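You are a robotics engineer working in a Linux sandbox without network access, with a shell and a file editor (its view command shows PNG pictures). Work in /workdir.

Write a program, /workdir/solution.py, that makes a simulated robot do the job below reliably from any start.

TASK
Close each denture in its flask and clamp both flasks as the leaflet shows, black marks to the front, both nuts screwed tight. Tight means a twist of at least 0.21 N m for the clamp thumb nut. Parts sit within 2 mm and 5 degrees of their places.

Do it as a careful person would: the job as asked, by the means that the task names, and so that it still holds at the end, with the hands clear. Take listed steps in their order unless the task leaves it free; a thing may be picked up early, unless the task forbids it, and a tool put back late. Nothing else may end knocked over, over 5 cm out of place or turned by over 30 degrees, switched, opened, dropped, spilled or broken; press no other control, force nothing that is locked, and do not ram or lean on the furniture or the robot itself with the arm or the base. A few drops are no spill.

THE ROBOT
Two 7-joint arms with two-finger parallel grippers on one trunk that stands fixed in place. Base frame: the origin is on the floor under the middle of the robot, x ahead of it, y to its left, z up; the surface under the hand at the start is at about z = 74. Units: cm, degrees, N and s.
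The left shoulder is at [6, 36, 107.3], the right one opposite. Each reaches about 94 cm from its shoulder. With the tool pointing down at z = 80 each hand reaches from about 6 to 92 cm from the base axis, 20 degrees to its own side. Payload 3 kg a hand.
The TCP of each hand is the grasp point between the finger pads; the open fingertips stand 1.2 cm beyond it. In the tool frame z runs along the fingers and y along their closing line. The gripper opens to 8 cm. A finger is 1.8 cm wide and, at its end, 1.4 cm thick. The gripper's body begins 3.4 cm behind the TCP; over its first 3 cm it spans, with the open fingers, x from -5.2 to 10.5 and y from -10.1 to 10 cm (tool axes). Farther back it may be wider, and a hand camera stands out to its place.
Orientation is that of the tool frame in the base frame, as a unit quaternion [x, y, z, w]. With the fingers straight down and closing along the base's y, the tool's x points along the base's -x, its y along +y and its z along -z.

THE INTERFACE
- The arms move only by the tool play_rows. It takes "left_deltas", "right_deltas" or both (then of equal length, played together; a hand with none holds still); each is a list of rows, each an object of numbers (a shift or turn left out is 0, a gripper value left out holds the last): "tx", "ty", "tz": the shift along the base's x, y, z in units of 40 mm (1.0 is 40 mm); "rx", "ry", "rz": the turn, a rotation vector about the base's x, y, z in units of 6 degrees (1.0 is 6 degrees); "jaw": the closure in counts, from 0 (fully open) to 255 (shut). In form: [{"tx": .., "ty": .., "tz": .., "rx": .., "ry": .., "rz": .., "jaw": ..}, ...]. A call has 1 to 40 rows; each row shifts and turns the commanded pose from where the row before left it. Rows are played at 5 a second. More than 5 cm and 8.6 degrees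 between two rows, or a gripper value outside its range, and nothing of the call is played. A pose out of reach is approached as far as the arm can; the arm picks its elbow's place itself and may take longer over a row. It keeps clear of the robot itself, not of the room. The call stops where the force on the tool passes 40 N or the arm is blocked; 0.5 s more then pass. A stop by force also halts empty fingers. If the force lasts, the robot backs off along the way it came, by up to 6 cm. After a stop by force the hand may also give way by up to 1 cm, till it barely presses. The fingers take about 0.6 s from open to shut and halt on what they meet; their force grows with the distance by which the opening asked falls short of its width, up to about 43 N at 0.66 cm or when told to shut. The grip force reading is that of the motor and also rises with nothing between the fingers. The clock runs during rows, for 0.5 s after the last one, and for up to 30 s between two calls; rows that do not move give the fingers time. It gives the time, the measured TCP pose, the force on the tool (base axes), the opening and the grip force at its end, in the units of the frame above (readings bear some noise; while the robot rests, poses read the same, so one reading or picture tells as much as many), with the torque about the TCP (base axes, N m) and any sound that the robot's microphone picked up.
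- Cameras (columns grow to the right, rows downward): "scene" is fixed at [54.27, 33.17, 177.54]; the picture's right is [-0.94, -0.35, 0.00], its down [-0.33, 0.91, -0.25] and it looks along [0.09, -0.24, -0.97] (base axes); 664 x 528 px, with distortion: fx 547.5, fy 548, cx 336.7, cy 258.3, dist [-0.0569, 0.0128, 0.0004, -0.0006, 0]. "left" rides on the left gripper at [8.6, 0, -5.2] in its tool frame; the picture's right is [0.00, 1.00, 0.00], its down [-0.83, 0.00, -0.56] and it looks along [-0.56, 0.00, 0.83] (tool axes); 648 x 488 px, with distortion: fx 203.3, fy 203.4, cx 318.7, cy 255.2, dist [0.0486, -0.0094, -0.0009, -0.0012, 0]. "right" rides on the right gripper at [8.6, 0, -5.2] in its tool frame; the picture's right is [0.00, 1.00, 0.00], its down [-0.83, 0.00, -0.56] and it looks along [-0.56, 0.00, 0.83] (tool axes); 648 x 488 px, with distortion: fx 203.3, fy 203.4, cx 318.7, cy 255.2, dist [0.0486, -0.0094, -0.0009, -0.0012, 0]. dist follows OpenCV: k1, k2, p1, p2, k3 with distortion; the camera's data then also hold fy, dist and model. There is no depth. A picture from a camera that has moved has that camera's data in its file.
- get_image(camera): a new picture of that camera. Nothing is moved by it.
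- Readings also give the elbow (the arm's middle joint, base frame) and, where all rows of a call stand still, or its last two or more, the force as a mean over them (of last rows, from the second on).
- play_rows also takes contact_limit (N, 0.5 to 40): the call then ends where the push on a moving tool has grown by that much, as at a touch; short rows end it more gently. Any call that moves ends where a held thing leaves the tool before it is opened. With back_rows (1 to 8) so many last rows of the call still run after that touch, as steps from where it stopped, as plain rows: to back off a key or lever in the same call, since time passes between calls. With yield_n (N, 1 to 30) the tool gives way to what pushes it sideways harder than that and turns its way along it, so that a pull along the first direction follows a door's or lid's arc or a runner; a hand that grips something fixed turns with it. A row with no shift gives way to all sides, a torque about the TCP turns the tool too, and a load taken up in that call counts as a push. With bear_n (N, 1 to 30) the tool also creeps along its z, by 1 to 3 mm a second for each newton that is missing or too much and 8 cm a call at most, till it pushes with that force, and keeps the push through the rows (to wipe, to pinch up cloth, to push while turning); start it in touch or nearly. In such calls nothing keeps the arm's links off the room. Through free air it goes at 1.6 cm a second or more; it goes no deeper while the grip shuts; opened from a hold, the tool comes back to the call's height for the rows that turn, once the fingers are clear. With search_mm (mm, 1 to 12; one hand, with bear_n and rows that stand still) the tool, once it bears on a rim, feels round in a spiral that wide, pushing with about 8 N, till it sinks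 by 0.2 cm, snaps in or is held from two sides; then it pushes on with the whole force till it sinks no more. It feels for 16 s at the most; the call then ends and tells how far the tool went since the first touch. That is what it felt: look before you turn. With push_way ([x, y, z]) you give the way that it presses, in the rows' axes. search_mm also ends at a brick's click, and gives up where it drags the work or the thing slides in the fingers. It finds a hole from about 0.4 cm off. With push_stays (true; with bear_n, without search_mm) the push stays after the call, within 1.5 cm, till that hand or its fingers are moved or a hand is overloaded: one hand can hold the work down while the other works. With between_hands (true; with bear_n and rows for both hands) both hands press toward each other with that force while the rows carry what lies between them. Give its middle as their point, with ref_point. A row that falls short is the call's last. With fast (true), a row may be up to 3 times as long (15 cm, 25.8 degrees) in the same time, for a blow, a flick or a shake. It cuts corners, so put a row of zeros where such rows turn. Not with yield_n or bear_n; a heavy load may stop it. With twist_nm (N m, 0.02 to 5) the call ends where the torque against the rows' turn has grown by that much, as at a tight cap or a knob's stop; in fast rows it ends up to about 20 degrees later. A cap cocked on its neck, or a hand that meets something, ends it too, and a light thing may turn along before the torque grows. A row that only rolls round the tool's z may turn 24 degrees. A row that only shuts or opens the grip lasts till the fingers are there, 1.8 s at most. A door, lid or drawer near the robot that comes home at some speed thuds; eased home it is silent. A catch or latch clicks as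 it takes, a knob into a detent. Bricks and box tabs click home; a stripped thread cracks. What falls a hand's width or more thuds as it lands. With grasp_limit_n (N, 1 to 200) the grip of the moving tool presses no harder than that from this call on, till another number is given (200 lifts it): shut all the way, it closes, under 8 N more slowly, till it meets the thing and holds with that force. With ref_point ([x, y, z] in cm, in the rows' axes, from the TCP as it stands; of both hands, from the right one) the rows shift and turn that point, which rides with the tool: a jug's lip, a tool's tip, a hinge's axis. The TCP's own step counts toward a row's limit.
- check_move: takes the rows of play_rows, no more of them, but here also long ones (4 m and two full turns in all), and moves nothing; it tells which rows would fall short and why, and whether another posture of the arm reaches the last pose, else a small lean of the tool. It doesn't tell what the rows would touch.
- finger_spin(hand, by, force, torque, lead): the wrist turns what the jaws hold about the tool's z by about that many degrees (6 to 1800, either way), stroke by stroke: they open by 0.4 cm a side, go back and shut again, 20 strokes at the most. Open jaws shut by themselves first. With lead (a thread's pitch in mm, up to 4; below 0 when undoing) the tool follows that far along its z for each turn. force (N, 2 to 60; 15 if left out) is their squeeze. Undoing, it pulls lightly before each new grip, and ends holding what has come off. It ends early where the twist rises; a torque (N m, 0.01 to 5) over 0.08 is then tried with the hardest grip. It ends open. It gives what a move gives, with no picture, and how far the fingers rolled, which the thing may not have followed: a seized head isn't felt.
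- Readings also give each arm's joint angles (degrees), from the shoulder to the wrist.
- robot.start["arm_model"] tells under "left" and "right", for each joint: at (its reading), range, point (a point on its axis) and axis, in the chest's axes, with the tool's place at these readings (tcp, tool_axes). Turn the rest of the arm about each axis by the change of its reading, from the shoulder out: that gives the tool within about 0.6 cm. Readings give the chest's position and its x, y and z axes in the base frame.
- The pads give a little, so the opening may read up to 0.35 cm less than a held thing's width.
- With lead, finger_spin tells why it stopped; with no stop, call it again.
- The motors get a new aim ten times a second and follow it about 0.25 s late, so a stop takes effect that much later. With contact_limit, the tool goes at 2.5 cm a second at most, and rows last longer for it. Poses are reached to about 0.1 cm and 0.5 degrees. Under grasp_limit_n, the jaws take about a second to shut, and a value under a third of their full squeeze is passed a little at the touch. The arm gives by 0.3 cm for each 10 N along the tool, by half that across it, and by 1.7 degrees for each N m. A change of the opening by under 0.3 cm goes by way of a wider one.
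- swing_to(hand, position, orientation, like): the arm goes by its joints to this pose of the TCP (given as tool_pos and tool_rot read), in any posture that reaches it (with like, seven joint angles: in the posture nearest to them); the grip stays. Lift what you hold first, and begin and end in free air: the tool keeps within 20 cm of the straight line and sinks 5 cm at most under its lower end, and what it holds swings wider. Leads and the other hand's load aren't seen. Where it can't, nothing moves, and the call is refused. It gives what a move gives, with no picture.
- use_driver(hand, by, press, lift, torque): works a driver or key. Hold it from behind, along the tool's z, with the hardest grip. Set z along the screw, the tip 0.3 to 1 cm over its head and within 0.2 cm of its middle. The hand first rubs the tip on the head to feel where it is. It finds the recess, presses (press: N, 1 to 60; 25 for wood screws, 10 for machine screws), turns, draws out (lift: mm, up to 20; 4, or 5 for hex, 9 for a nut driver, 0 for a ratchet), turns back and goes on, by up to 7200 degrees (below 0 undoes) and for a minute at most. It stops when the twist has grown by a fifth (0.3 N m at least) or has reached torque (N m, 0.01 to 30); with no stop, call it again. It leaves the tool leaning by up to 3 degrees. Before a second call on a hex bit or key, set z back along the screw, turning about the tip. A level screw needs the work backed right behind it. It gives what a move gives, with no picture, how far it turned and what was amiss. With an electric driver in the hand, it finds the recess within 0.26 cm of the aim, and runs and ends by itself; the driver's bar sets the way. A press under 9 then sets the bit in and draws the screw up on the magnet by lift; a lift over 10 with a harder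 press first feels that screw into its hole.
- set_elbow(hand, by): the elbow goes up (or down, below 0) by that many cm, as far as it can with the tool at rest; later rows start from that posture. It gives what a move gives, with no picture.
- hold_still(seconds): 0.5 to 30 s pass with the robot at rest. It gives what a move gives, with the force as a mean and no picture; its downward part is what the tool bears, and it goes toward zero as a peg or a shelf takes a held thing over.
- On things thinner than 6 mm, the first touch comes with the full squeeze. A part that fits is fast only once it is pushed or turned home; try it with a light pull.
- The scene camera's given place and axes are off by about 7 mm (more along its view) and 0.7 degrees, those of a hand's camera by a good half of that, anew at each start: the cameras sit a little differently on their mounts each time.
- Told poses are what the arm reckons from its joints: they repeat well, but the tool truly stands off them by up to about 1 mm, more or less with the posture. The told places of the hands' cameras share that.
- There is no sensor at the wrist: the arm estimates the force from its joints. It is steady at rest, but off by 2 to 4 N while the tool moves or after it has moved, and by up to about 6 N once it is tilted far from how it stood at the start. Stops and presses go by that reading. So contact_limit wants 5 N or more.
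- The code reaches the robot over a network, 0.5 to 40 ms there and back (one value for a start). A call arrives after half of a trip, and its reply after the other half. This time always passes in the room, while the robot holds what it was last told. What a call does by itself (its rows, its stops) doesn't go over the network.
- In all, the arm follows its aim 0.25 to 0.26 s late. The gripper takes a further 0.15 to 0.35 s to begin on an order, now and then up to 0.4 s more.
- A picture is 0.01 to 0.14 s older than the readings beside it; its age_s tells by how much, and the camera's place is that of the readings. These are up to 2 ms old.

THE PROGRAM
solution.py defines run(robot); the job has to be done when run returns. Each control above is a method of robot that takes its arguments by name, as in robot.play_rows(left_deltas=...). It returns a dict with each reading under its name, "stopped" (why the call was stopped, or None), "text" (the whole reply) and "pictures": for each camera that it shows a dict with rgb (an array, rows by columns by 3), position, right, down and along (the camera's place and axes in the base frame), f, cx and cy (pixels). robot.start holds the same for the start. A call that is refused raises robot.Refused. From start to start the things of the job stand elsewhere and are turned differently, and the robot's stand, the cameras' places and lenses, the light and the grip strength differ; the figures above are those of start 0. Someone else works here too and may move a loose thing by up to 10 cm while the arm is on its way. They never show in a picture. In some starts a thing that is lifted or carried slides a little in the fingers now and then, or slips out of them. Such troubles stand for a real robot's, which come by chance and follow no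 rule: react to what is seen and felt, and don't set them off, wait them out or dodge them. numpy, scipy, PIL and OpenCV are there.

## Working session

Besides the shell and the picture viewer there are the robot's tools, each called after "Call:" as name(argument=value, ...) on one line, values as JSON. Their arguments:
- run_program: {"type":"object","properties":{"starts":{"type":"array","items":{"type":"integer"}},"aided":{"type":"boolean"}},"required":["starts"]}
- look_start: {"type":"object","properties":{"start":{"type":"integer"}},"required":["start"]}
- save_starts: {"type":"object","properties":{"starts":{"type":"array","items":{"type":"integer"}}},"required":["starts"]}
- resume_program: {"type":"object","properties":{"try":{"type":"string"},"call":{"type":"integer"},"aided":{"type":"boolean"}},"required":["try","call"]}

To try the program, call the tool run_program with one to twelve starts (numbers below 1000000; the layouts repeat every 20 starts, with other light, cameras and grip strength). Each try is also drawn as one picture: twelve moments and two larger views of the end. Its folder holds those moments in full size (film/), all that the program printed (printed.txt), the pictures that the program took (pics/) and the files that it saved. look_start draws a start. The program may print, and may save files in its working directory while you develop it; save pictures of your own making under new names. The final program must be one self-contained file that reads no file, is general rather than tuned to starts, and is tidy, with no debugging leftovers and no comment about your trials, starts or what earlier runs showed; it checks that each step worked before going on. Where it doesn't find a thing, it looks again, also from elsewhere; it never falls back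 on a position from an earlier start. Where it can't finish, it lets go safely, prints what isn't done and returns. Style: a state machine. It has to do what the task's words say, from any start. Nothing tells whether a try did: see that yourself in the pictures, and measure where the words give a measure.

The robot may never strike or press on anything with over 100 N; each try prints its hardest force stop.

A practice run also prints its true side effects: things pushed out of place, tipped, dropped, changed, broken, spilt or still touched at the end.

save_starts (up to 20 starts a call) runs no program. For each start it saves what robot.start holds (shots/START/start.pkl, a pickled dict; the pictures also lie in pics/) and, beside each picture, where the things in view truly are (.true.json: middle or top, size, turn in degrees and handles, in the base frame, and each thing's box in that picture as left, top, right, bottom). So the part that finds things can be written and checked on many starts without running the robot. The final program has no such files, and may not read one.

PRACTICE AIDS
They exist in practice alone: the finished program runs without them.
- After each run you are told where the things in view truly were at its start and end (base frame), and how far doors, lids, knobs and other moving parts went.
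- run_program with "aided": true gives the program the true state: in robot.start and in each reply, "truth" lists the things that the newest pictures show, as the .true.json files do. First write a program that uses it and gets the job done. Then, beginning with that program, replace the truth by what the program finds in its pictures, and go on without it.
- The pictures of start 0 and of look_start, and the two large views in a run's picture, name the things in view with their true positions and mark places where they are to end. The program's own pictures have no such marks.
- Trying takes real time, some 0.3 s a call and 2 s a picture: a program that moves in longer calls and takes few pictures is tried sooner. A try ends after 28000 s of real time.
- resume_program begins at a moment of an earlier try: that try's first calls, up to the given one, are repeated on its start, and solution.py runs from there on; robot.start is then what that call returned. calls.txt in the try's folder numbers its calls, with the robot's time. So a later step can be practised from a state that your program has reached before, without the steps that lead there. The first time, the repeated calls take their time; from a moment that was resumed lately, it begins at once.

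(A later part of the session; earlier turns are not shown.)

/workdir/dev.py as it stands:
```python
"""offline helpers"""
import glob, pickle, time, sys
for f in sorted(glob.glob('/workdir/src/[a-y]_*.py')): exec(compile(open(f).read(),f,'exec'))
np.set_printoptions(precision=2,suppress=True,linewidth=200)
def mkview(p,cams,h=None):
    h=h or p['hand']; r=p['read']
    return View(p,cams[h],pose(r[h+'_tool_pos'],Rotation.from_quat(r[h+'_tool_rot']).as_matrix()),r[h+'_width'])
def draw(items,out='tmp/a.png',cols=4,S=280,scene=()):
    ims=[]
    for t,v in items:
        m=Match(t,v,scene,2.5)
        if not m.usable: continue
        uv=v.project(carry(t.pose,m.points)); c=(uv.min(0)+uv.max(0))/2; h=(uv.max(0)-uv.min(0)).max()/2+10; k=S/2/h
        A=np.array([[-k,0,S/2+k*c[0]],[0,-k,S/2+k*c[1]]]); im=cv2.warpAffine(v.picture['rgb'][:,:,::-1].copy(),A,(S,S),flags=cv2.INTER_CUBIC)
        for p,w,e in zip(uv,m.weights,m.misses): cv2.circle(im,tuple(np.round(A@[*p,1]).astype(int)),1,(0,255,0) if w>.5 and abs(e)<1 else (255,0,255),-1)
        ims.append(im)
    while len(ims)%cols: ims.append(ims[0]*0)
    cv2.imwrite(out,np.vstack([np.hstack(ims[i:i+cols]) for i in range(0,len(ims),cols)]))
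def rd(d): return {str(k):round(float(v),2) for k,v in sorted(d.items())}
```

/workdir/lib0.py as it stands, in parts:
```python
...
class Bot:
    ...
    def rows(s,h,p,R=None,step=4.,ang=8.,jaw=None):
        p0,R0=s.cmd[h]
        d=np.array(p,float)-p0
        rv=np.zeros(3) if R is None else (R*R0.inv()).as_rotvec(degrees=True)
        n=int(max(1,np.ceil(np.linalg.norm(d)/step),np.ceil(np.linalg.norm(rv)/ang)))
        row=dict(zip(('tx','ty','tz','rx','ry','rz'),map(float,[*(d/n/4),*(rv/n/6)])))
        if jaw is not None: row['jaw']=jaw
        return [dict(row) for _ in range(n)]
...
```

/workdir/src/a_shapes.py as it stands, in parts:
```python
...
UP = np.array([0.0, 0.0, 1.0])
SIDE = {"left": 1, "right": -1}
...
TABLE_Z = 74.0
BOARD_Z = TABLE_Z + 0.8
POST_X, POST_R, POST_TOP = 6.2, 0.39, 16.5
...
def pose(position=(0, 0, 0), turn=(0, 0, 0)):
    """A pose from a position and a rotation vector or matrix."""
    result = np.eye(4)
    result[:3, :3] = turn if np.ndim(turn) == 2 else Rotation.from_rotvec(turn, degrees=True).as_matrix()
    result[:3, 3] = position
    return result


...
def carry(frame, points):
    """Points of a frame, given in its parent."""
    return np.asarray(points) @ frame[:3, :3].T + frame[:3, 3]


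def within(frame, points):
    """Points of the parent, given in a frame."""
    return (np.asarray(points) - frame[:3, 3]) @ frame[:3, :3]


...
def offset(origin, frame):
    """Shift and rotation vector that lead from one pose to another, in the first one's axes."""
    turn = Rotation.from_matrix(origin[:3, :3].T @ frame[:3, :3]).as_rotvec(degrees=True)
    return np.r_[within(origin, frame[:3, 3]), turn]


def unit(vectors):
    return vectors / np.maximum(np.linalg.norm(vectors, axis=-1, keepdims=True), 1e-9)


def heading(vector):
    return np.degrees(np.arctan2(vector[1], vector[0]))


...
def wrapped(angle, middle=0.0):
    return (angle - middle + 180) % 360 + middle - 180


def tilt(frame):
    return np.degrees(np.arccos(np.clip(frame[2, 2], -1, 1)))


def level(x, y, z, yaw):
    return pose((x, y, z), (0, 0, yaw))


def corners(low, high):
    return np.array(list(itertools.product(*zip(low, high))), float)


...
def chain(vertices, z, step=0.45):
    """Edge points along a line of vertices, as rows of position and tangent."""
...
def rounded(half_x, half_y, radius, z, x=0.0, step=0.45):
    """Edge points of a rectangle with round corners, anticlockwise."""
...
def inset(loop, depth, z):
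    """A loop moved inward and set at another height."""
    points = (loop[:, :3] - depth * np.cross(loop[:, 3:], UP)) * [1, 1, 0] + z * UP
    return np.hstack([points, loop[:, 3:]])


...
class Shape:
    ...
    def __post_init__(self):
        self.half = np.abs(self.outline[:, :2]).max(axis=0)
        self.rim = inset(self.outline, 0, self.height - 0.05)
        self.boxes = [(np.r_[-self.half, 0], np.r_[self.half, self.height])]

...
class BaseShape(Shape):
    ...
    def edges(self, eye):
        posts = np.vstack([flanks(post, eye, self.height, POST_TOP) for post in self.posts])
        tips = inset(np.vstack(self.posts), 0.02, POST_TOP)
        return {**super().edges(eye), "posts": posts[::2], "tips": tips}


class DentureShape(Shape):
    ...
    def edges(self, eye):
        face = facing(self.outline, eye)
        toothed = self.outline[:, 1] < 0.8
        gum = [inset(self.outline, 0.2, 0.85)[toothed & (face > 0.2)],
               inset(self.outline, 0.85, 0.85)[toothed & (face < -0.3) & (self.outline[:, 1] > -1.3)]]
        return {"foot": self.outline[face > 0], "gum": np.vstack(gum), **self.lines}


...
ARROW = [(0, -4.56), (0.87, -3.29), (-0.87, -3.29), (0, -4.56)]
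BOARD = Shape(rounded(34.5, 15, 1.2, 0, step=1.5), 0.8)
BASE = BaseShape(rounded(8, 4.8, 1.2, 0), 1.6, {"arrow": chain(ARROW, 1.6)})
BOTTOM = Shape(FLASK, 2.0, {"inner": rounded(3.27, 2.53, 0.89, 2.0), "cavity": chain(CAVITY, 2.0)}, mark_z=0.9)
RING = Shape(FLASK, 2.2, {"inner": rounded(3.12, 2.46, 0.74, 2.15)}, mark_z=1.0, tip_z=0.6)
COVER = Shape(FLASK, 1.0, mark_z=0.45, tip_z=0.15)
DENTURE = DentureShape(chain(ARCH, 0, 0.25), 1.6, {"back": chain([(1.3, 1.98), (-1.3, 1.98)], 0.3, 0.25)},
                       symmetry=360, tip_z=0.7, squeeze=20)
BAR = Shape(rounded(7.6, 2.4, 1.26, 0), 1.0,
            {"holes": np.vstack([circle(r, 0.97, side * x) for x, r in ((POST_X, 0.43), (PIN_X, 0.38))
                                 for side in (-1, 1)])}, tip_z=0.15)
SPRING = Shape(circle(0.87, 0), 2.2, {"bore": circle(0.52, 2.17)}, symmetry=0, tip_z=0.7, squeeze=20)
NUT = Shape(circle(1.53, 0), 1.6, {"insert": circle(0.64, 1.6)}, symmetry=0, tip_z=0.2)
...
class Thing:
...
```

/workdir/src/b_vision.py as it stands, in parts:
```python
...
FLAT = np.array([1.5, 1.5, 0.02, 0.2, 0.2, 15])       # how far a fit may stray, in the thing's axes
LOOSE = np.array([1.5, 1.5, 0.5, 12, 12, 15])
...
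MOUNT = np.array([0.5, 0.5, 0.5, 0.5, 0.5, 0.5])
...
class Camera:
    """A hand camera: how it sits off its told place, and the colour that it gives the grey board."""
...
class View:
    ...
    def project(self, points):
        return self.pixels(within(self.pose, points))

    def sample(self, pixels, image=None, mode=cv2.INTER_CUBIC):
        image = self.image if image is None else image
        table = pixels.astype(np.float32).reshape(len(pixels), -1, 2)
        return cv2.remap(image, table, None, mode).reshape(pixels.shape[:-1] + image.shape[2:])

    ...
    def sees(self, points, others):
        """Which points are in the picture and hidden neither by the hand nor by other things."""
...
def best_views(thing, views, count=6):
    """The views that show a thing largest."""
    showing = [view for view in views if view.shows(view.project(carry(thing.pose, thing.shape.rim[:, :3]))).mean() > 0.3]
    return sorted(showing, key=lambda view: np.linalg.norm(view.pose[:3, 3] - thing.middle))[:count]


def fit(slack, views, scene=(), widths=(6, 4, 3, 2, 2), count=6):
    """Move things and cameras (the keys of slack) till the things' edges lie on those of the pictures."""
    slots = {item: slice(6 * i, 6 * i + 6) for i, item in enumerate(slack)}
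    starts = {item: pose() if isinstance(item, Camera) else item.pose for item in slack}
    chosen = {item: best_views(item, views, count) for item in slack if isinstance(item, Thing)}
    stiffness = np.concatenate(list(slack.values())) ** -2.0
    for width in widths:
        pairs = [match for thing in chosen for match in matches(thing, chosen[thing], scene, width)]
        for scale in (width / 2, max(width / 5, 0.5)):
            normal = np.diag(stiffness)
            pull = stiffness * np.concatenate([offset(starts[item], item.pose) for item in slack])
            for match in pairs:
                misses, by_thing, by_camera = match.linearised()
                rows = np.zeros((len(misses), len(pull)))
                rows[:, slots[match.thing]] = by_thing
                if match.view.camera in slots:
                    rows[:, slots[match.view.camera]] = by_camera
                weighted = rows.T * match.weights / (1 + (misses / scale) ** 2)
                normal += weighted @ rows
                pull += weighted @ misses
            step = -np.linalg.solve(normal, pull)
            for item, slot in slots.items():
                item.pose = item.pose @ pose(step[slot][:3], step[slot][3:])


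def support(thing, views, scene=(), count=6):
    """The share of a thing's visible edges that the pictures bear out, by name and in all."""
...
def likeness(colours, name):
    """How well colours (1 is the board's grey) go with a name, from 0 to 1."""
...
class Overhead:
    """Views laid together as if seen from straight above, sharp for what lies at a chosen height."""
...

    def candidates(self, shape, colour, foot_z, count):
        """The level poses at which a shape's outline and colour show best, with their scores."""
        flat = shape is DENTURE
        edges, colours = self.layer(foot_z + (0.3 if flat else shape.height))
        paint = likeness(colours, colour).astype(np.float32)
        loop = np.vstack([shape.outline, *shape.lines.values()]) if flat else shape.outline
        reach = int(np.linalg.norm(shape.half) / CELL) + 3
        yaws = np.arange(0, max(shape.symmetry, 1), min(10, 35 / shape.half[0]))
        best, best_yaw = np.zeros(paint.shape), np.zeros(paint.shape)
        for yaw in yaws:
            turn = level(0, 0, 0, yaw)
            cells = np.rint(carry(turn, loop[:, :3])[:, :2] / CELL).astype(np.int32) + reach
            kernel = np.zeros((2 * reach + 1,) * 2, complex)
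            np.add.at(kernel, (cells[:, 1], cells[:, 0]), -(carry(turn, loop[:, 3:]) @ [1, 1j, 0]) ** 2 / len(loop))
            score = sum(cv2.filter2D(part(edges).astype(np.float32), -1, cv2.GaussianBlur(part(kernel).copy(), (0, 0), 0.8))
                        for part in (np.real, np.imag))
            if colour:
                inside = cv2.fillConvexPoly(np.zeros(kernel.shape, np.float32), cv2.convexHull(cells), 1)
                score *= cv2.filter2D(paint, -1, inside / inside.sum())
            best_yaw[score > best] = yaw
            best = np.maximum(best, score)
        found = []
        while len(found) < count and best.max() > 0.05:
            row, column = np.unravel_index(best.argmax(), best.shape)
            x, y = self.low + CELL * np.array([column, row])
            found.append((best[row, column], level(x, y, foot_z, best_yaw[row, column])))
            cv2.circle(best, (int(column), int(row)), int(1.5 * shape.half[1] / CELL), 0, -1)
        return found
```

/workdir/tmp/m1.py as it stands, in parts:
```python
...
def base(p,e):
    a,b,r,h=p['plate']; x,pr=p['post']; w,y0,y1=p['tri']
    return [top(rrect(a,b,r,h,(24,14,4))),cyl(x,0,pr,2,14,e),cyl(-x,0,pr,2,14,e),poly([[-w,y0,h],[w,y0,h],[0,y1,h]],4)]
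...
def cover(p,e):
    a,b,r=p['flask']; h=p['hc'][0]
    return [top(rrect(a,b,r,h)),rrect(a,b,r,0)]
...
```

```bash
cd /workdir && python3 - <<'E'
s=open('src/a_shapes.py').read()
s=s.replace('0.02, POST_TOP)','0, POST_TOP - 0.15)').replace('rounded(8, 4.8, 1.2, 0), 1.6, {"arrow": chain(ARROW, 1.6)})','rounded(7.95, 4.75, 1.2, 0), 1.6, {"arrow": chain(ARROW, 1.6)})')
s=s.replace("self.height - 0.05)","self.height - 0.07)")
open('src/a_shapes.py','w').write(s)
s=open('src/b_vision.py').read()
s=s.replace('''                weighted = rows.T * match.weights / (1 + (misses / scale) ** 2)''','''                shadowed = np.where(match.names == "foot", 0.3, 1)
                weighted = rows.T * match.weights * shadowed / (1 + (misses / scale) ** 2)''')
open('src/b_vision.py','w').write(s)
s=open('src/a_shapes.py').read()
s=s.replace('{"foot": self.outline[face > 0], "gum"','{"rim": self.outline[face > 0], "gum"')
open('src/a_shapes.py','w').write(s)
E
cat > src/c_scene.py <<'E'


# ------------------------------------------------------------------------------------------- scene

WORK_LOW, WORK_HIGH = (46, -48), (100, 50)


def tone(thing, points, views, scene):
    """The typical colour at some points of a thing; None if they show nowhere."""
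    points = carry(thing.pose, points)
    others = [other for other in scene if other is not thing]
    seen = [view.sample(view.project(points))[view.sees(points, others)] for view in best_views(thing, views)]
    return np.median(np.vstack(seen), axis=0) if sum(map(len, seen)) else None


def mark_evidence(thing, views, scene):
    """Above 0 if the pictures put the black mark on the thing's -y wall, below 0 if on the other."""
    total = 0.0
    others = [other for other in scene if other is not thing]
    for view, side in itertools.product(views, (-1, 1)):
        wall = np.array([[x, side * thing.shape.half[1], thing.shape.mark_z]
                         for x in (-0.5, 0, 0.5, -2.3, -1.9, -1.5, 1.5, 1.9, 2.3)])
        points = carry(thing.pose, wall)
        pixels = view.project(points)
        along, up = unit(pixels[2] - pixels[0]), view.project(carry(thing.pose, wall[1] + 0.5 * UP)) - pixels[1]
        height = abs(along[0] * up[1] - along[1] * up[0])
        if height > 1 and side * within(thing.pose, view.pose[:3, 3])[1] > 4 and view.sees(points, others).all():
            middle, *beside = view.sample(pixels).reshape(3, -1).mean(axis=1)
            total -= side * min(height - 0.8, 2) * np.clip((0.85 - middle / np.mean(beside)) / 0.2, -0.7, 1)
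    return total


class Scene:
    """Where the board, the clamp base and the parts are, as far as the pictures have shown."""

    def __init__(self):
        self.board = Thing("parts board", BOARD)
        self.base = Thing("clamp base", BASE, "blue")
        self.parts = [Thing(f"{colour} {name}", shape, colour) for colour, name, shape in (
            ("brass", "flask bottom", BOTTOM), ("pink", "denture", DENTURE), ("brass", "flask ring", RING),
            ("brass", "flask cover", COVER), ("silver", "flask bottom", BOTTOM), ("red", "denture", DENTURE),
            ("silver", "flask ring", RING), ("silver", "flask cover", COVER), ("blue", "press bar", BAR),
            ("yellow", "spring", SPRING), ("yellow", "spring", SPRING), ("black", "nut", NUT), ("black", "nut", NUT))]

    def known(self, but=None):
        return [thing for thing in (self.base, *self.parts) if thing.pose is not None and thing is not but]

    def inside_board(self, points):
        """How far points lie inside the board's edge."""
        return np.min(BOARD.half - np.abs(within(self.board.pose, points)[..., :2]), axis=-1)

    def ground(self, points, margin=0.0):
        return np.where(self.inside_board(points) > -margin, BOARD_Z, TABLE_Z)

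    def refine(self, part, views, widths=(6, 4, 3, 2, 2)):
        """Fit a loose part, lying flat unless a tilt suits the pictures better; gives how sure that is."""
        scene, start, tries = self.known(part), part.pose, []
        fit({part: LOOSE}, views, scene, widths)
        tries.append((support(part, views, scene)["all"] - 0.07, part.pose))
        for guess in (part.pose, start):
            if tilt(guess) < 45:
                part.pose = level(*guess[:2, 3], self.ground(guess[:3, 3]), heading(guess[:3, 0]))
                fit({part: FLAT}, views, scene, widths)
                tries.append((support(part, views, scene)["all"], part.pose))
        part.pose = max(tries, key=lambda item: item[0])[1]
        return self.resemblance(part, views)

    def resemblance(self, part, views):
        """How well the pictures show this very part at its pose, from 0 to 1."""
        scene, shape = self.known(part), part.shape
        found = support(part, views, scene)
        if shape.mark_z:
            spots = corners((-3.9, -1.4, shape.height), (3.9, 1.4, shape.height))
        else:
            spots = corners((-0.5, 0.3, 0.3), (0.5, 1.2, 0.3)) if shape is DENTURE else inset(shape.rim, 0.2, shape.height)[:, :3]
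        colour = tone(part, spots, views, scene)
        if colour is None:
            return 0.0
        self.dbg = colour, found
        if shape.mark_z:
            probes = [support(Thing("", BOTTOM, pose=part.pose @ level(0, 0, shape.height - BOTTOM.height, yaw)), views, scene)
                      for yaw in (0, 180)]
            cavity, inner = (max(probe.get(line, 0) for probe in probes) for line in ("cavity", "inner"))
            self.dbg = colour, found, cavity, inner, tone(part, corners((-1, -1, shape.height), (1, 1, shape.height)), views, scene)
        return found["all"]
E
cat > tmp/t4.py <<'E'
from dev import *
import collections
def load(s):
    f=f'runs/019_start{s}' if s>=30 else f'runs/017_start{s}' if s!=22 else 'runs/018_start22'
    P=pickle.load(open(f+'/survey.pkl','rb')); cams={h:Camera() for h in SIDE}
    order=[1,11]; V={i:mkview(P[i],cams) for i in order}; V=[V.get(i) or mkview(p,cams) for i,p in enumerate(P)]
    T={}
    for p in P:
        for t in p['truth']: T[(t['name'],round(t['centre'][0]/2),round(t['centre'][1]/2))]=t
    return P,V,cams,list(T.values())
def tname(p): return {'yellow spring':'yellow clamp spring','black nut':'clamp thumb nut','clamp base':'flask clamp base'}.get(p.name,p.name)
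if __name__=='__main__':
  S=collections.defaultdict(list); store={}
  for s in range(20,40):
    P,V,cams,T=load(s); sc=Scene()
    by=[t for t in T if t['name']=='flask clamp base'][0]['centre'][1]
    sc.base.pose=level(74,by,74.8,-90); sc.board.pose=level(71,by,74,-90)
    fit({sc.base:FLAT,cams['left']:MOUNT,cams['right']:MOUNT},V,widths=(10,8,6,4,3,2,2),count=20)
    tr={}
    for p in sc.parts:
        t=[t for t in T if t['name']==tname(p)][0]; T.remove(t); tr[p]=t
        p.pose=level(*t['centre'][:2],74.8 if t['tilt']>3 else t['foot_top_z'][0],t['yaw'])
    for p in sc.parts:
        r=sc.refine(p,V); t=tr[p]; d=sc.dbg
        c=carry(p.pose,[0,0,t['size'][2]/2])
        row=[*(c-t['centre']),wrapped(heading(p.pose[:3,0])-t['yaw'])*(p.shape.symmetry>0),tilt(p.pose)-t['tilt'],r,d[1].get('rim',0),*d[0]]
        if p.shape.mark_z: row+=[d[2],d[3],d[4].mean(),mark_evidence(p,V,sc.known())]
        S[p.name].append(row)
    store[s]=([c.pose for c in cams.values()],sc.base.pose,[p.pose for p in sc.parts])
  pickle.dump(store,open('tmp/store.pkl','wb'))
  for k,v in S.items(): print(k); print('  ',np.min(v,0)); print('  ',np.max(v,0))
E
time ./py tmp/t4.py
```

```text
brass flask bottom
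   [-0.1  -0.21 -0.12 -0.47 -0.64  0.69  0.65  1.07  0.77  0.28  0.59  0.64  1.67 -2.6 ]
   [0.09 0.2  0.06 0.66 0.29 0.91 0.92 2.42 1.91 0.82 0.94 0.98 2.2  9.74]
pink denture
   [-0.06 -0.28 -0.   -2.18  0.03  0.67  0.69  1.6   0.94  1.  ]
   [0.15 0.18 0.29 1.77 6.63 0.92 0.98 1.96 1.2  1.28]
brass flask ring
   [-0.12 -0.2  -0.15 -0.67 -0.6   0.66  0.67  1.06  0.77  0.29  0.09  0.4   0.54  2.41]
   [ 0.1   0.16  0.02  0.34  0.24  0.96  0.99  2.13  1.72  0.75  0.22  0.59  1.33 12.61]
brass flask cover
   [-0.06 -0.16 -0.06 -0.37 -0.46  0.68  0.68  1.26  0.91  0.33  0.    0.    0.8   1.87]
   [ 0.1   0.21  0.04  0.53  0.38  0.99  0.99  2.23  1.85  0.94  0.02  0.08  1.81 14.87]
silver flask bottom
   [-0.11 -0.11 -0.12 -0.8  -0.8   0.66  0.79  1.23  1.17  1.15  0.65  0.49  1.55  4.6 ]
   [ 0.16  0.17 -0.    0.57  0.42  0.83  0.98  2.34  2.26  2.22  0.96  0.82  2.27 11.02]
red denture
   [-0.06 -0.19 -0.   -0.47  0.02  0.76  0.79  1.47  0.59  0.54]
   [0.24 0.16 0.23 0.88 5.   0.97 0.99 1.97 0.89 0.82]
silver flask ring
   [-0.11 -0.15 -0.14 -0.75 -0.23  0.73  0.77  1.64  1.64  1.57  0.07  0.35  0.61  2.83]
   [ 0.22  0.15  0.    0.61  0.4   0.92  0.98  2.38  2.25  2.14  0.21  0.57  1.06 12.89]
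silver flask cover
   [-0.09 -0.18 -0.12 -0.57 -0.95  0.67  0.73  1.6   1.51  1.45  0.    0.    1.53  1.93]
   [ 0.19  0.14  0.12  0.64  0.58  0.98  0.99  2.36  2.2   2.2   0.    0.05  2.3  12.45]
blue press bar
   [-0.08 -0.17 -0.04 -0.4  -0.72  0.76  0.75  0.58  0.78  1.09]
   [0.08 0.1  0.06 0.35 0.36 1.   1.   0.97 1.2  1.68]
yellow spring
   [-0.13 -0.26 -0.03  0.    0.    0.53  0.35  1.3   1.05  0.44]
   [0.11 0.3  0.01 0.   0.04 0.89 0.96 2.2  1.89 0.91]
black nut
   [-0.13 -0.23 -0.02 -0.    0.    0.65  0.69  0.65  0.6   0.59]
   [ 0.18  0.18  0.03 -0.    0.05  0.86  0.92  0.86  0.8   0.78]
real	0m53.795s
user	0m52.841s
sys	0m0.208s
```

```bash
cd /workdir && cat > tmp/t5.py <<'E'
from tmp.t4 import *
store=pickle.load(open('tmp/store.pkl','rb'))
def scene(s):
    P,V,cams,T=load(s); sc=Scene(); c,b,ps=store[s]
    for k,x in zip(cams.values(),c): k.pose=x
    sc.base.pose=b; sc.board.pose=level(71,b[1,3],74,-90)
    for p,x in zip(sc.parts,ps): p.pose=x
    return sc,V
if __name__=='__main__':
  rows=[]
  for s in range(20,40):
    sc,V=scene(s)
    for p in sc.parts:
        if p.shape.mark_z:
            e=mark_evidence(p,V,sc.known())
            if e<2.5:
                ims=[]
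                for v in V:
                  for side in(-1,1):
                    eye=within(p.pose,v.pose[:3,3]); h=.5*203*(abs(eye[1])-2.9)/np.linalg.norm(eye)**2
                    if side*eye[1]>6 and v.sees(carry(p.pose,[[0,side*2.9,.8]]),sc.known(p)).all():
                        X,Z=np.meshgrid(np.arange(-3.5,3.5,.04),np.arange(2.6,-.4,-.04))
                        im=v.sample(v.project(carry(p.pose,np.stack([X,X*0+side*2.9,Z],-1))),v.picture['rgb'])[:,:,::-1].copy()
                        cv2.putText(im,f'{s} {side} {e:.1f}',(2,10),0,.35,(0,255,255),1); ims.append((h,im))
                ims=[i for h,i in sorted(ims,key=lambda x:-x[0])][:7]; ims+=[ims[0]*0]*(7-len(ims)); rows.append(np.hstack(ims))
  cv2.imwrite('tmp/a.png',np.vstack(rows))
E
./py tmp/t5.py
```

```text
(no output)
```

View /workdir/tmp/a.png

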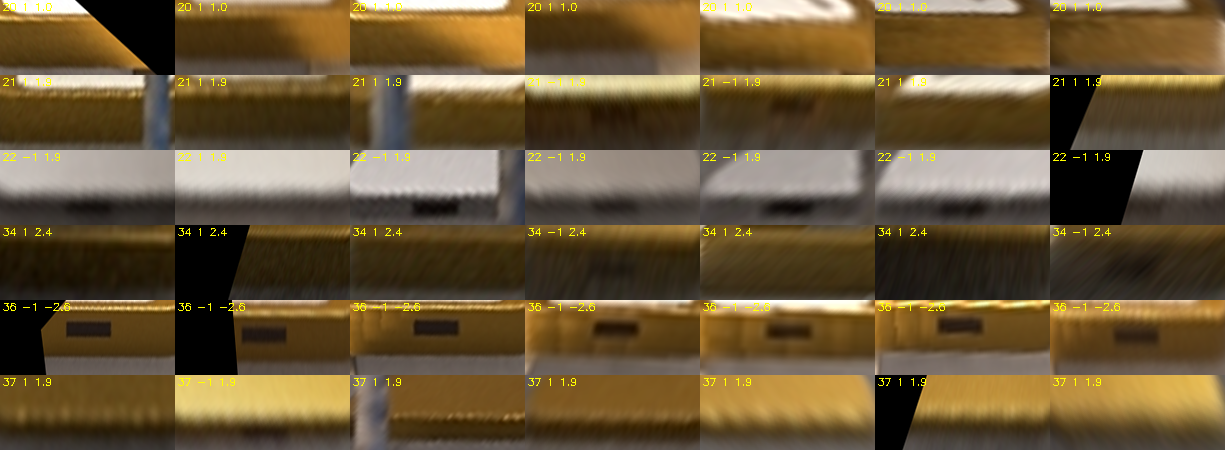

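```bash
cd /workdir && sed -i 's/"cavity": chain(CAVITY, 2.0)}, mark_z=0.9)/"cavity": chain(CAVITY, 2.0)}, mark_z=1.2)/' src/a_shapes.py && cat > src/c_scene.py <<'E'


# ------------------------------------------------------------------------------------------- scene

WORK_LOW, WORK_HIGH = (46, -48), (100, 50)
PAINT = {"blue": "blue", "yellow": "yellow", "brass": "", "silver": "", "pink": "red", "red": "red", "black": "dark"}
SURE = 0.5


def tone(thing, points, views, scene):
    """The typical colour at some points of a thing; None if they show nowhere."""
    points = carry(thing.pose, points)
    seen = [view.sample(view.project(points))[view.sees(points, scene)] for view in best_views(thing, views)]
    return np.median(np.vstack(seen), axis=0) if sum(map(len, seen)) else None


def right_colour(part, views, scene):
    shape = part.shape
    if shape.mark_z:
        spots = corners((-3.9, -1.4, shape.height), (3.9, 1.4, shape.height))
    elif shape is DENTURE:
        spots = corners((-0.4, 0.8, 0.3), (0.4, 1.5, 0.3))
    else:
        spots = inset(shape.outline, 0.25, shape.height - 0.3)[:, :3]
    colour = tone(part, spots, views, scene)
    if colour is None:
        return False
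    if shape.mark_z:
        return (colour[2] < 0.7 * colour[0]) == (part.colour == "brass") and likeness(colour, "blue") < 0.5
    if shape is DENTURE and (colour[1] > 0.52 * colour[0]) != (part.colour == "pink"):
        return False
    return colour.max() < 1.15 if shape is NUT else likeness(colour, PAINT[part.colour]) > 0.5


def flask_shape(part, views, scene):
    """Whether what lies at a flask part's pose is a bottom, a ring or a cover."""
    def shows(shape, line, yaw=0):
        probe = Thing("", shape, pose=part.pose @ level(0, 0, part.shape.height - shape.height, yaw))
        return support(probe, views, scene).get(line, 0) > 0.4
    if shows(BOTTOM, "cavity") or shows(BOTTOM, "cavity", 180):
        return BOTTOM
    return RING if shows(RING, "inner") or shows(BOTTOM, "inner") else COVER


def front_evidence(thing, views, scene):
    """Above 0 if the pictures put the thing's front on its -y side, below 0 if on the other."""
    line = {BOTTOM: "cavity", BASE: "arrow"}.get(thing.shape)
    if line:
        ahead, reverse = (support(Thing("", thing.shape, pose=thing.pose @ level(0, 0, 0, yaw)), views, scene)
                          for yaw in (0, 180))
        return 10 * (ahead.get(line, 0) - reverse.get(line, 0))
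    total = 0.0
    for view, side in itertools.product(views, (-1, 1)):
        wall = carry(thing.pose, [[[x, side * thing.shape.half[1], thing.shape.mark_z + z]
                                   for x in (-0.5, 0, 0.5, -2.3, -1.9, -1.5, 1.5, 1.9, 2.3)]
                                  for z in (-0.25, 0, 0.25)])
        pixels = view.project(wall)
        along, up = unit(pixels[1, 2] - pixels[1, 0]), pixels[2, 1] - pixels[0, 1]
        height = abs(along[0] * up[1] - along[1] * up[0])
        if height > 0.8 and side * within(thing.pose, view.pose[:3, 3])[1] > 4 and view.sees(wall[1], scene).all():
            middle, *beside = view.sample(pixels)[..., 0].reshape(3, 3, 3).mean(axis=2).T
            darkness = (0.87 - np.min(middle / np.mean(beside, axis=0))) / 0.2
            total -= side * min(height - 0.5, 2) * np.clip(darkness, -0.7 * min(np.mean(beside), 1), 1.5)
    return total


class Scene:
    """Where the board, the clamp base and the parts are, as far as the pictures have shown."""

    def __init__(self):
        self.board = Thing("parts board", BOARD)
        self.base = Thing("clamp base", BASE, "blue")
        self.parts = [Thing(f"{colour} {name}", shape, colour) for colour, name, shape in (
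            ("brass", "flask bottom", BOTTOM), ("pink", "denture", DENTURE), ("brass", "flask ring", RING),
            ("brass", "flask cover", COVER), ("silver", "flask bottom", BOTTOM), ("red", "denture", DENTURE),
            ("silver", "flask ring", RING), ("silver", "flask cover", COVER), ("blue", "press bar", BAR),
            ("yellow", "spring", SPRING), ("yellow", "spring", SPRING), ("black", "nut", NUT), ("black", "nut", NUT))]

    def known(self, but=None):
        return [thing for thing in (self.base, *self.parts) if thing.pose is not None and thing is not but]

    def inside_board(self, points):
        """How far points lie inside the board's edge."""
        return np.min(BOARD.half - np.abs(within(self.board.pose, points)[..., :2]), axis=-1)

    def ground(self, points, margin=0.0):
        if self.board.pose is None:
            return BOARD_Z
        return np.where(self.inside_board(points) > -margin, BOARD_Z, TABLE_Z)

    def taken(self, point, but):
        """Whether a known thing stands at a point."""
        return any(np.all(np.abs(within(thing.pose, point)[:2]) < thing.shape.half + 0.3) for thing in self.known(but))

    def refine(self, part, views, widths=(6, 4, 3, 2, 2)):
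        """Fit a loose part, lying flat unless a tilt suits the pictures better; gives how sure that is."""
        scene, start = self.known(part), part.pose
        fit({part: LOOSE}, views, scene, widths)
        tries = [(support(part, views, scene)["all"] - 0.07, part.pose)]
        for guess in (part.pose, start):
            if tilt(guess) < 45:
                part.pose = level(*guess[:2, 3], self.ground(guess[:3, 3]), heading(guess[:3, 0]))
                fit({part: FLAT}, views, scene, widths)
                tries.append((support(part, views, scene)["all"], part.pose))
        score, part.pose = max(tries, key=lambda item: item[0])
        if score < SURE or not right_colour(part, views, scene):
            return 0.0
        return 0.0 if part.shape.mark_z and flask_shape(part, views, scene) is not part.shape else score

    def orient(self, thing, views):
        """Turn a thing's frame so that its front is where the pictures so far put it."""
        if thing.shape.mark_z or thing is self.base:
            thing.front += front_evidence(thing, views, self.known(thing))
            if thing.front < 0:
                thing.pose, thing.front = thing.pose @ level(0, 0, 0, 180), -thing.front

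    def find(self, part, overhead):
        """Search views for a part; its pose is None afterward if it isn't there."""
        part.pose, part.front = None, 0.0
        guesses = [guess for z in (BOARD_Z, TABLE_Z)
                   for guess in overhead.candidates(part.shape, PAINT[part.colour], z)
                   if not self.taken(guess[1][:3, 3], part)]
        tried, best = [], (0.0, None)
        for _, guess in sorted(guesses, key=lambda item: -item[0]):
            if len(tried) < 8 and all(np.linalg.norm(guess[:2, 3] - other) > 1.5 for other in tried):
                tried.append(guess[:2, 3])
                part.pose = guess
                if part.shape is BOTTOM:
                    fit({part: LOOSE}, overhead.views, self.known(part))
                    part.front = 0.0
                    self.orient(part, overhead.views)
                score = self.refine(part, overhead.views)
                if score > best[0]:
                    best = score, part.pose
                if score > SURE + 0.15:
                    break
        part.pose = best[1]
        if part.pose is not None:
            self.orient(part, overhead.views)
        return part.pose is not None
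E
python3 - <<'E'
s=open('src/b_vision.py').read()
s=s.replace("def candidates(self, shape, colour, foot_z, count):","def candidates(self, shape, colour, foot_z, count=12):")
open('src/b_vision.py','w').write(s)
E
cat > tmp/t6.py <<'E'
from tmp.t4 import *
keep=[0,1,3,4,5,7,8]
for s in range(int(sys.argv[1]),int(sys.argv[2])):
    P,V,cams,T=load(s); sc=Scene(); t0=time.time(); V=[v for i,v in enumerate(V) if i%10 in keep]
    by=[t for t in T if t['name']=='flask clamp base'][0]['centre'][1]
    sc.base.pose=Overhead(V[:2],WORK_LOW,WORK_HIGH).candidates(BASE,'blue',BOARD_Z)[0][1]
    fit({sc.base:FLAT,cams['left']:MOUNT,cams['right']:MOUNT},V,widths=(12,10,8,6,4,3,2,2),count=20); sc.orient(sc.base,V)
    ov=Overhead(V,WORK_LOW,WORK_HIGH)
    c=ov.candidates(BOARD,'',TABLE_Z); sc.board.pose=c[0][1]; fit({sc.board:FLAT},V,[sc.base],count=20); t1=time.time()
    out=[]
    for p in sorted(sc.parts,key=lambda p:-p.shape.half[0]):
        if not sc.find(p,ov): out.append('MISSING '+p.name); continue
        t=min([t for t in T if t['name']==tname(p)],key=lambda t:np.linalg.norm(t['centre']-p.middle)); T.remove(t)
        e=carry(p.pose,[0,0,t['size'][2]/2])-t['centre']; a=wrapped(heading(p.pose[:3,0])-t['yaw'])
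        if p.shape is BAR: a=(a+90)%180-90
        if abs(e).max()>.3 or p.shape.symmetry and abs(a)>3 or p.shape.mark_z and p.front<1.5: out.append(f'{p.name} {e} {a:.0f} {p.front:.1f}')
    print(s,offset(level(74,by,74.8,-90),sc.base.pose)[[0,1,5]],sc.board.pose[:2,3]-[71,by],round(c[0][0],2),round(t1-t0),round(time.time()-t1),out,flush=True)
E
./py tmp/t6.py 20 30 > tmp/o1 & ./py tmp/t6.py 30 40 > tmp/o2; wait; cat tmp/o1 tmp/o2
```

```text
20 [-0.12  0.01  0.24] [-0.04  0.15] 0.57 6 16 ['pink denture [-0.1   0.11  0.44] 1 0.0']
21 [-0.06 -0.03  0.02] [-0.04 -0.04] 0.6 6 14 []
22 [-0.07  0.04 -0.01] [0.01 0.14] 0.53 5 14 ['brass flask cover [-0.04  0.13 -0.69] -179 5.1']
23 [0.11 0.04 0.03] [ 0.03 -0.1 ] 0.66 5 13 ['pink denture [ 0.06 -0.22  0.31] 2 0.0']
24 [ 0.04  0.02 -0.1 ] [-0.02 -0.04] 0.53 5 15 ['brass flask cover [ 0.01 -0.16 -0.45] 1 2.9']
25 [ 0.04 -0.01 -0.05] [-0.01 -0.03] 0.57 5 14 []
26 [ 0.   -0.04  0.02] [-0.07 -0.02] 0.6 5 14 []
27 [-0.01  0.03  0.15] [-0.    0.03] 0.64 5 17 []
28 [0.02 0.12 0.16] [0.07 0.03] 0.61 5 15 ['brass flask cover [ 0.13  0.01 -0.6 ] -180 4.0']
29 [ 0.03  0.03 -0.13] [-0.01 -0.05] 0.57 5 14 ['brass flask cover [ 0.01 -0.09 -0.02] -1 1.0']
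30 [ 0.04  0.02 -0.18] [-0.   -0.03] 0.63 5 13 []
31 [0.06 0.06 0.02] [ 0.02 -0.02] 0.58 6 14 []
32 [-0.05  0.07  0.13] [0.02 0.04] 0.62 6 14 []
33 [0.02 0.07 0.06] [ 0.06 -0.03] 0.57 6 14 []
34 [ 0.05  0.09 -0.11] [ 0.1  -0.06] 0.65 5 13 []
35 [ 0.1  -0.05 -0.14] [-0.04 -0.14] 0.64 5 14 []
36 [ 0.05  0.05 -0.06] [-0.  -0.1] 0.57 5 14 []
37 [ 0.11 -0.02 -0.01] [-0.02 -0.08] 0.61 5 14 []
38 [ 0.12  0.02 -0.11] [ 0.04 -0.1 ] 0.54 5 14 ['silver flask cover [ 0.01 -0.11 -0.02] 1 0.1']
39 [-0.05 -0.   -0.11] [-0.06  0.  ] 0.66 6 13 ['silver flask ring [-0.06  0.   -0.01] -0 1.0']
```

```bash
cd /workdir && sed -n '/^def run/,$p' runs/011_start15/solution.py; sed -n '/^def run/,$p' runs/014_start15/solution.py; tail -12 runs/014_start15/printed.txt | cut -c1-420
```

```text
def run(robot):
    b=Bot(robot)
    b.move('right',[55,-35,105],tool()); b.move('left',[55,35,105],tool())
    B=np.array([74,3.5,0])
    for h,name,z,tip,roll in [('left','brass flask bottom',76.4,.5,7.5),('left','pink denture',78,.7,-7.5),('left','brass flask ring',78.4,.6,7.5),('left','brass flask cover',80.6,.15,7.5),
        ('right','silver flask bottom',81.6,.5,-7.5),('right','red denture',83.2,.7,0),('right','silver flask ring',83.6,.6,0),('right','silver flask cover',85.8,.15,0)]:
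        if name=='silver flask bottom': b.turn('left',[55,35,105],0)
        flip=name in('pink denture','silver flask bottom')
        a=(-90 if h=='left' else 90)*(-1 if flip else 1)
        ox=pick(b,h,name,tip,a+90,20 if 'dent' in name else 200)
        if flip: roll=-roll
        R=tool(a,0,roll); off=-R.apply([ox,0,1.2+tip]); lift=abs(np.sin(np.radians(roll)))*(2 if 'dent' in name else 2.9)
        p=B+off+[0,0,z+lift]
        b.turn(h,[p[0],p[1],96],a,roll=roll); b.snap(h,'high_'+name.replace(' ','_')); print(b.last[h+'_joint angles'])
        settle(b,h,p+[0,0,.8],R,(2,1.5,1.1,.7,.3,0))
        rel(b,h,[0,0,-1.3],step=.15,contact_limit=6); print('   stop',(b.pose(h)[0]-p).round(2),b.last[h+'_contact_force'],b.truth(h,name))
        b.grip(h,5.2 if 'dent' in name else 7); print('   open',b.truth(h,name))
        rel(b,h,[0,0,96-p[2]]); b.snap(h,'done_'+name.replace(' ','_'))
    ox=pick(b,h,'blue press bar',.15,180)
    b.turn(h,[74,3.5,98],90)
def run(robot):
    b=Bot(robot); h='right'; N='clamp thumb nut'
    def nut(): 
        t=b.snap(h)['truth']; print('    ',[(x['name'][-6:],x['centre'],x['yaw'],x['tilt']) for x in t if x['centre'][2]>82.9 and x['name'][-3:] in('nut','ase','bar') or 'spring' in x['name'] and x['centre'][2]>80])
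    for dx in [-.3,-.2,.2,.3,0]:
        n=trim(b,h,[74+dx,-2.75,93.3],tool(16),.05); b.snap(h,'over_nut')
        rel(b,h,[0,0,-1.5],step=.15,contact_limit=6); print(dx,n,b.pose(h)[0],b.last[h+'_contact_force']); nut()
        if dx: rel(b,h,[0,0,93.3-b.cmd[h][0][2]])
    for i in range(6):
        b.last=robot.finger_spin(hand=h,by=360 if i==0 else 1800,force=15,torque=.3,lead=1.25); b.show(h,'spin'); nut()
        if i>1 and 'twist' in b.last['text']: break
    print(b.last.keys())
    b.cmd[h]=b.pose(h); b.grip(h,5); rel(b,h,[0,0,4]); b.snap(h,'nut_done')
     [('ss bar', [74.1, 3.5, 87.4], -90.0, 0), ('spring', [74.0, -2.8, 89.0], 176.0, 0), ('mb nut', [74.2, -2.8, 92.1], -97.0, 3), ('p base', [74.0, 3.5, 83.0], -90.0, 0)]
0 0 [73.94 -2.71 92.65] [-2.0, -0.5, 1.2]
     [('ss bar', [74.1, 3.5, 87.4], -90.0, 0), ('spring', [74.0, -2.8, 89.0], 176.0, 0), ('mb nut', [73.9, -2.8, 92.1], -97.0, 3), ('p base', [74.0, 3.5, 83.0], -90.0, 0)]
spin t=537.9 p=[74.   -2.73 92.5 ] err=[ 0.    0.02 -0.15] [ 0.3 -0.4 -0.3] F=[-2.4, -1.0, 0.8] w=4.53 g=0.0 ['hardest press of base, trunk or arm so far: 36 N', 'stops so far: 3', 'fingers rolled: 360.0', 'strokes: 4']
     [('ss bar', [74.1, 3.5, 87.4], -90.0, 0), ('spring', [74.0, -2.8, 89.0], 176.0, 0), ('mb nut', [74.0, -2.7, 91.5], -97.0, 0), ('p base', [74.0, 3.5, 83.0], -90.0, 0)]
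spin t=603.7 p=[73.96 -2.77 92.18] err=[-0.04 -0.02 -0.47] [   1.1   -0.6 -100.3] F=[-1.0, -0.4, -1.0] w=4.53 g=0.1 ['hardest press of base, trunk or arm so far: 36 N', 'stops so far: 3', 'fingers rolled: 1000.0', 'strokes: 7']
     [('ss bar', [74.0, 3.5, 87.4], -90.0, 0), ('spring', [74.0, -2.8, 89.0], 176.0, 0), ('mb nut', [74.0, -2.7, 91.2], -17.0, 0), ('p base', [74.0, 3.5, 83.0], -90.0, 0)]
spin t=668.5 p=[73.96 -2.73 91.83] err=[-0.04  0.02 -0.82] [   0.2   -0.2 -101.1] F=[-1.3, -1.0, 0.0] w=4.53 g=0.0 ['hardest press of base, trunk or arm so far: 36 N', 'stops so far: 3', 'fingers rolled: 900.0', 'strokes: 6']
     [('ss bar', [74.0, 3.5, 87.4], -90.0, 0), ('spring', [73.9, -2.8, 89.0], 176.0, 0), ('mb nut', [74.0, -2.7, 90.9], 162.0, 0), ('p base', [74.0, 3.5, 83.0], -90.0, 0)]
spin t=707.7 p=[73.95 -2.72 91.64] err=[-0.05  0.03 -1.01] [ -0.1  -0.5 -56. ] F=[-0.1, -0.1, 0.5] w=4.53 g=0.1 ['hardest press of base, trunk or arm so far: 36 N', 'stops so far: 3', 'fingers rolled: 333.0', 'strokes: 4', 'stopped: the twist at the wrist rose to the torque asked for']
     [('ss bar', [74.0, 3.4, 87.9], -90.0, 7), ('spring', [74.0, -2.9, 88.9], 175.0, 0), ('mb nut', [74.0, -2.7, 90.8], 163.0, 0), ('p base', [74.0, 3.5, 83.0], -90.0, 0)]
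dict_keys(['stopped', 'text', 'time_s', 'left_tool_pos', 'left_tool_rot', 'left_contact_force', 'left_mean force', 'left_moment', 'left_width', 'left_grip_force', 'left_joint angles', 'left_elbow', 'right_tool_pos', 'right_tool_rot', 'right_contact_force', 'right_mean force', 'right_moment', 'right_width', 'right_grip_force', 'right_joint angles', 'right_elbow', 'chest position', 'chest axes', 'hardest press of base,
```

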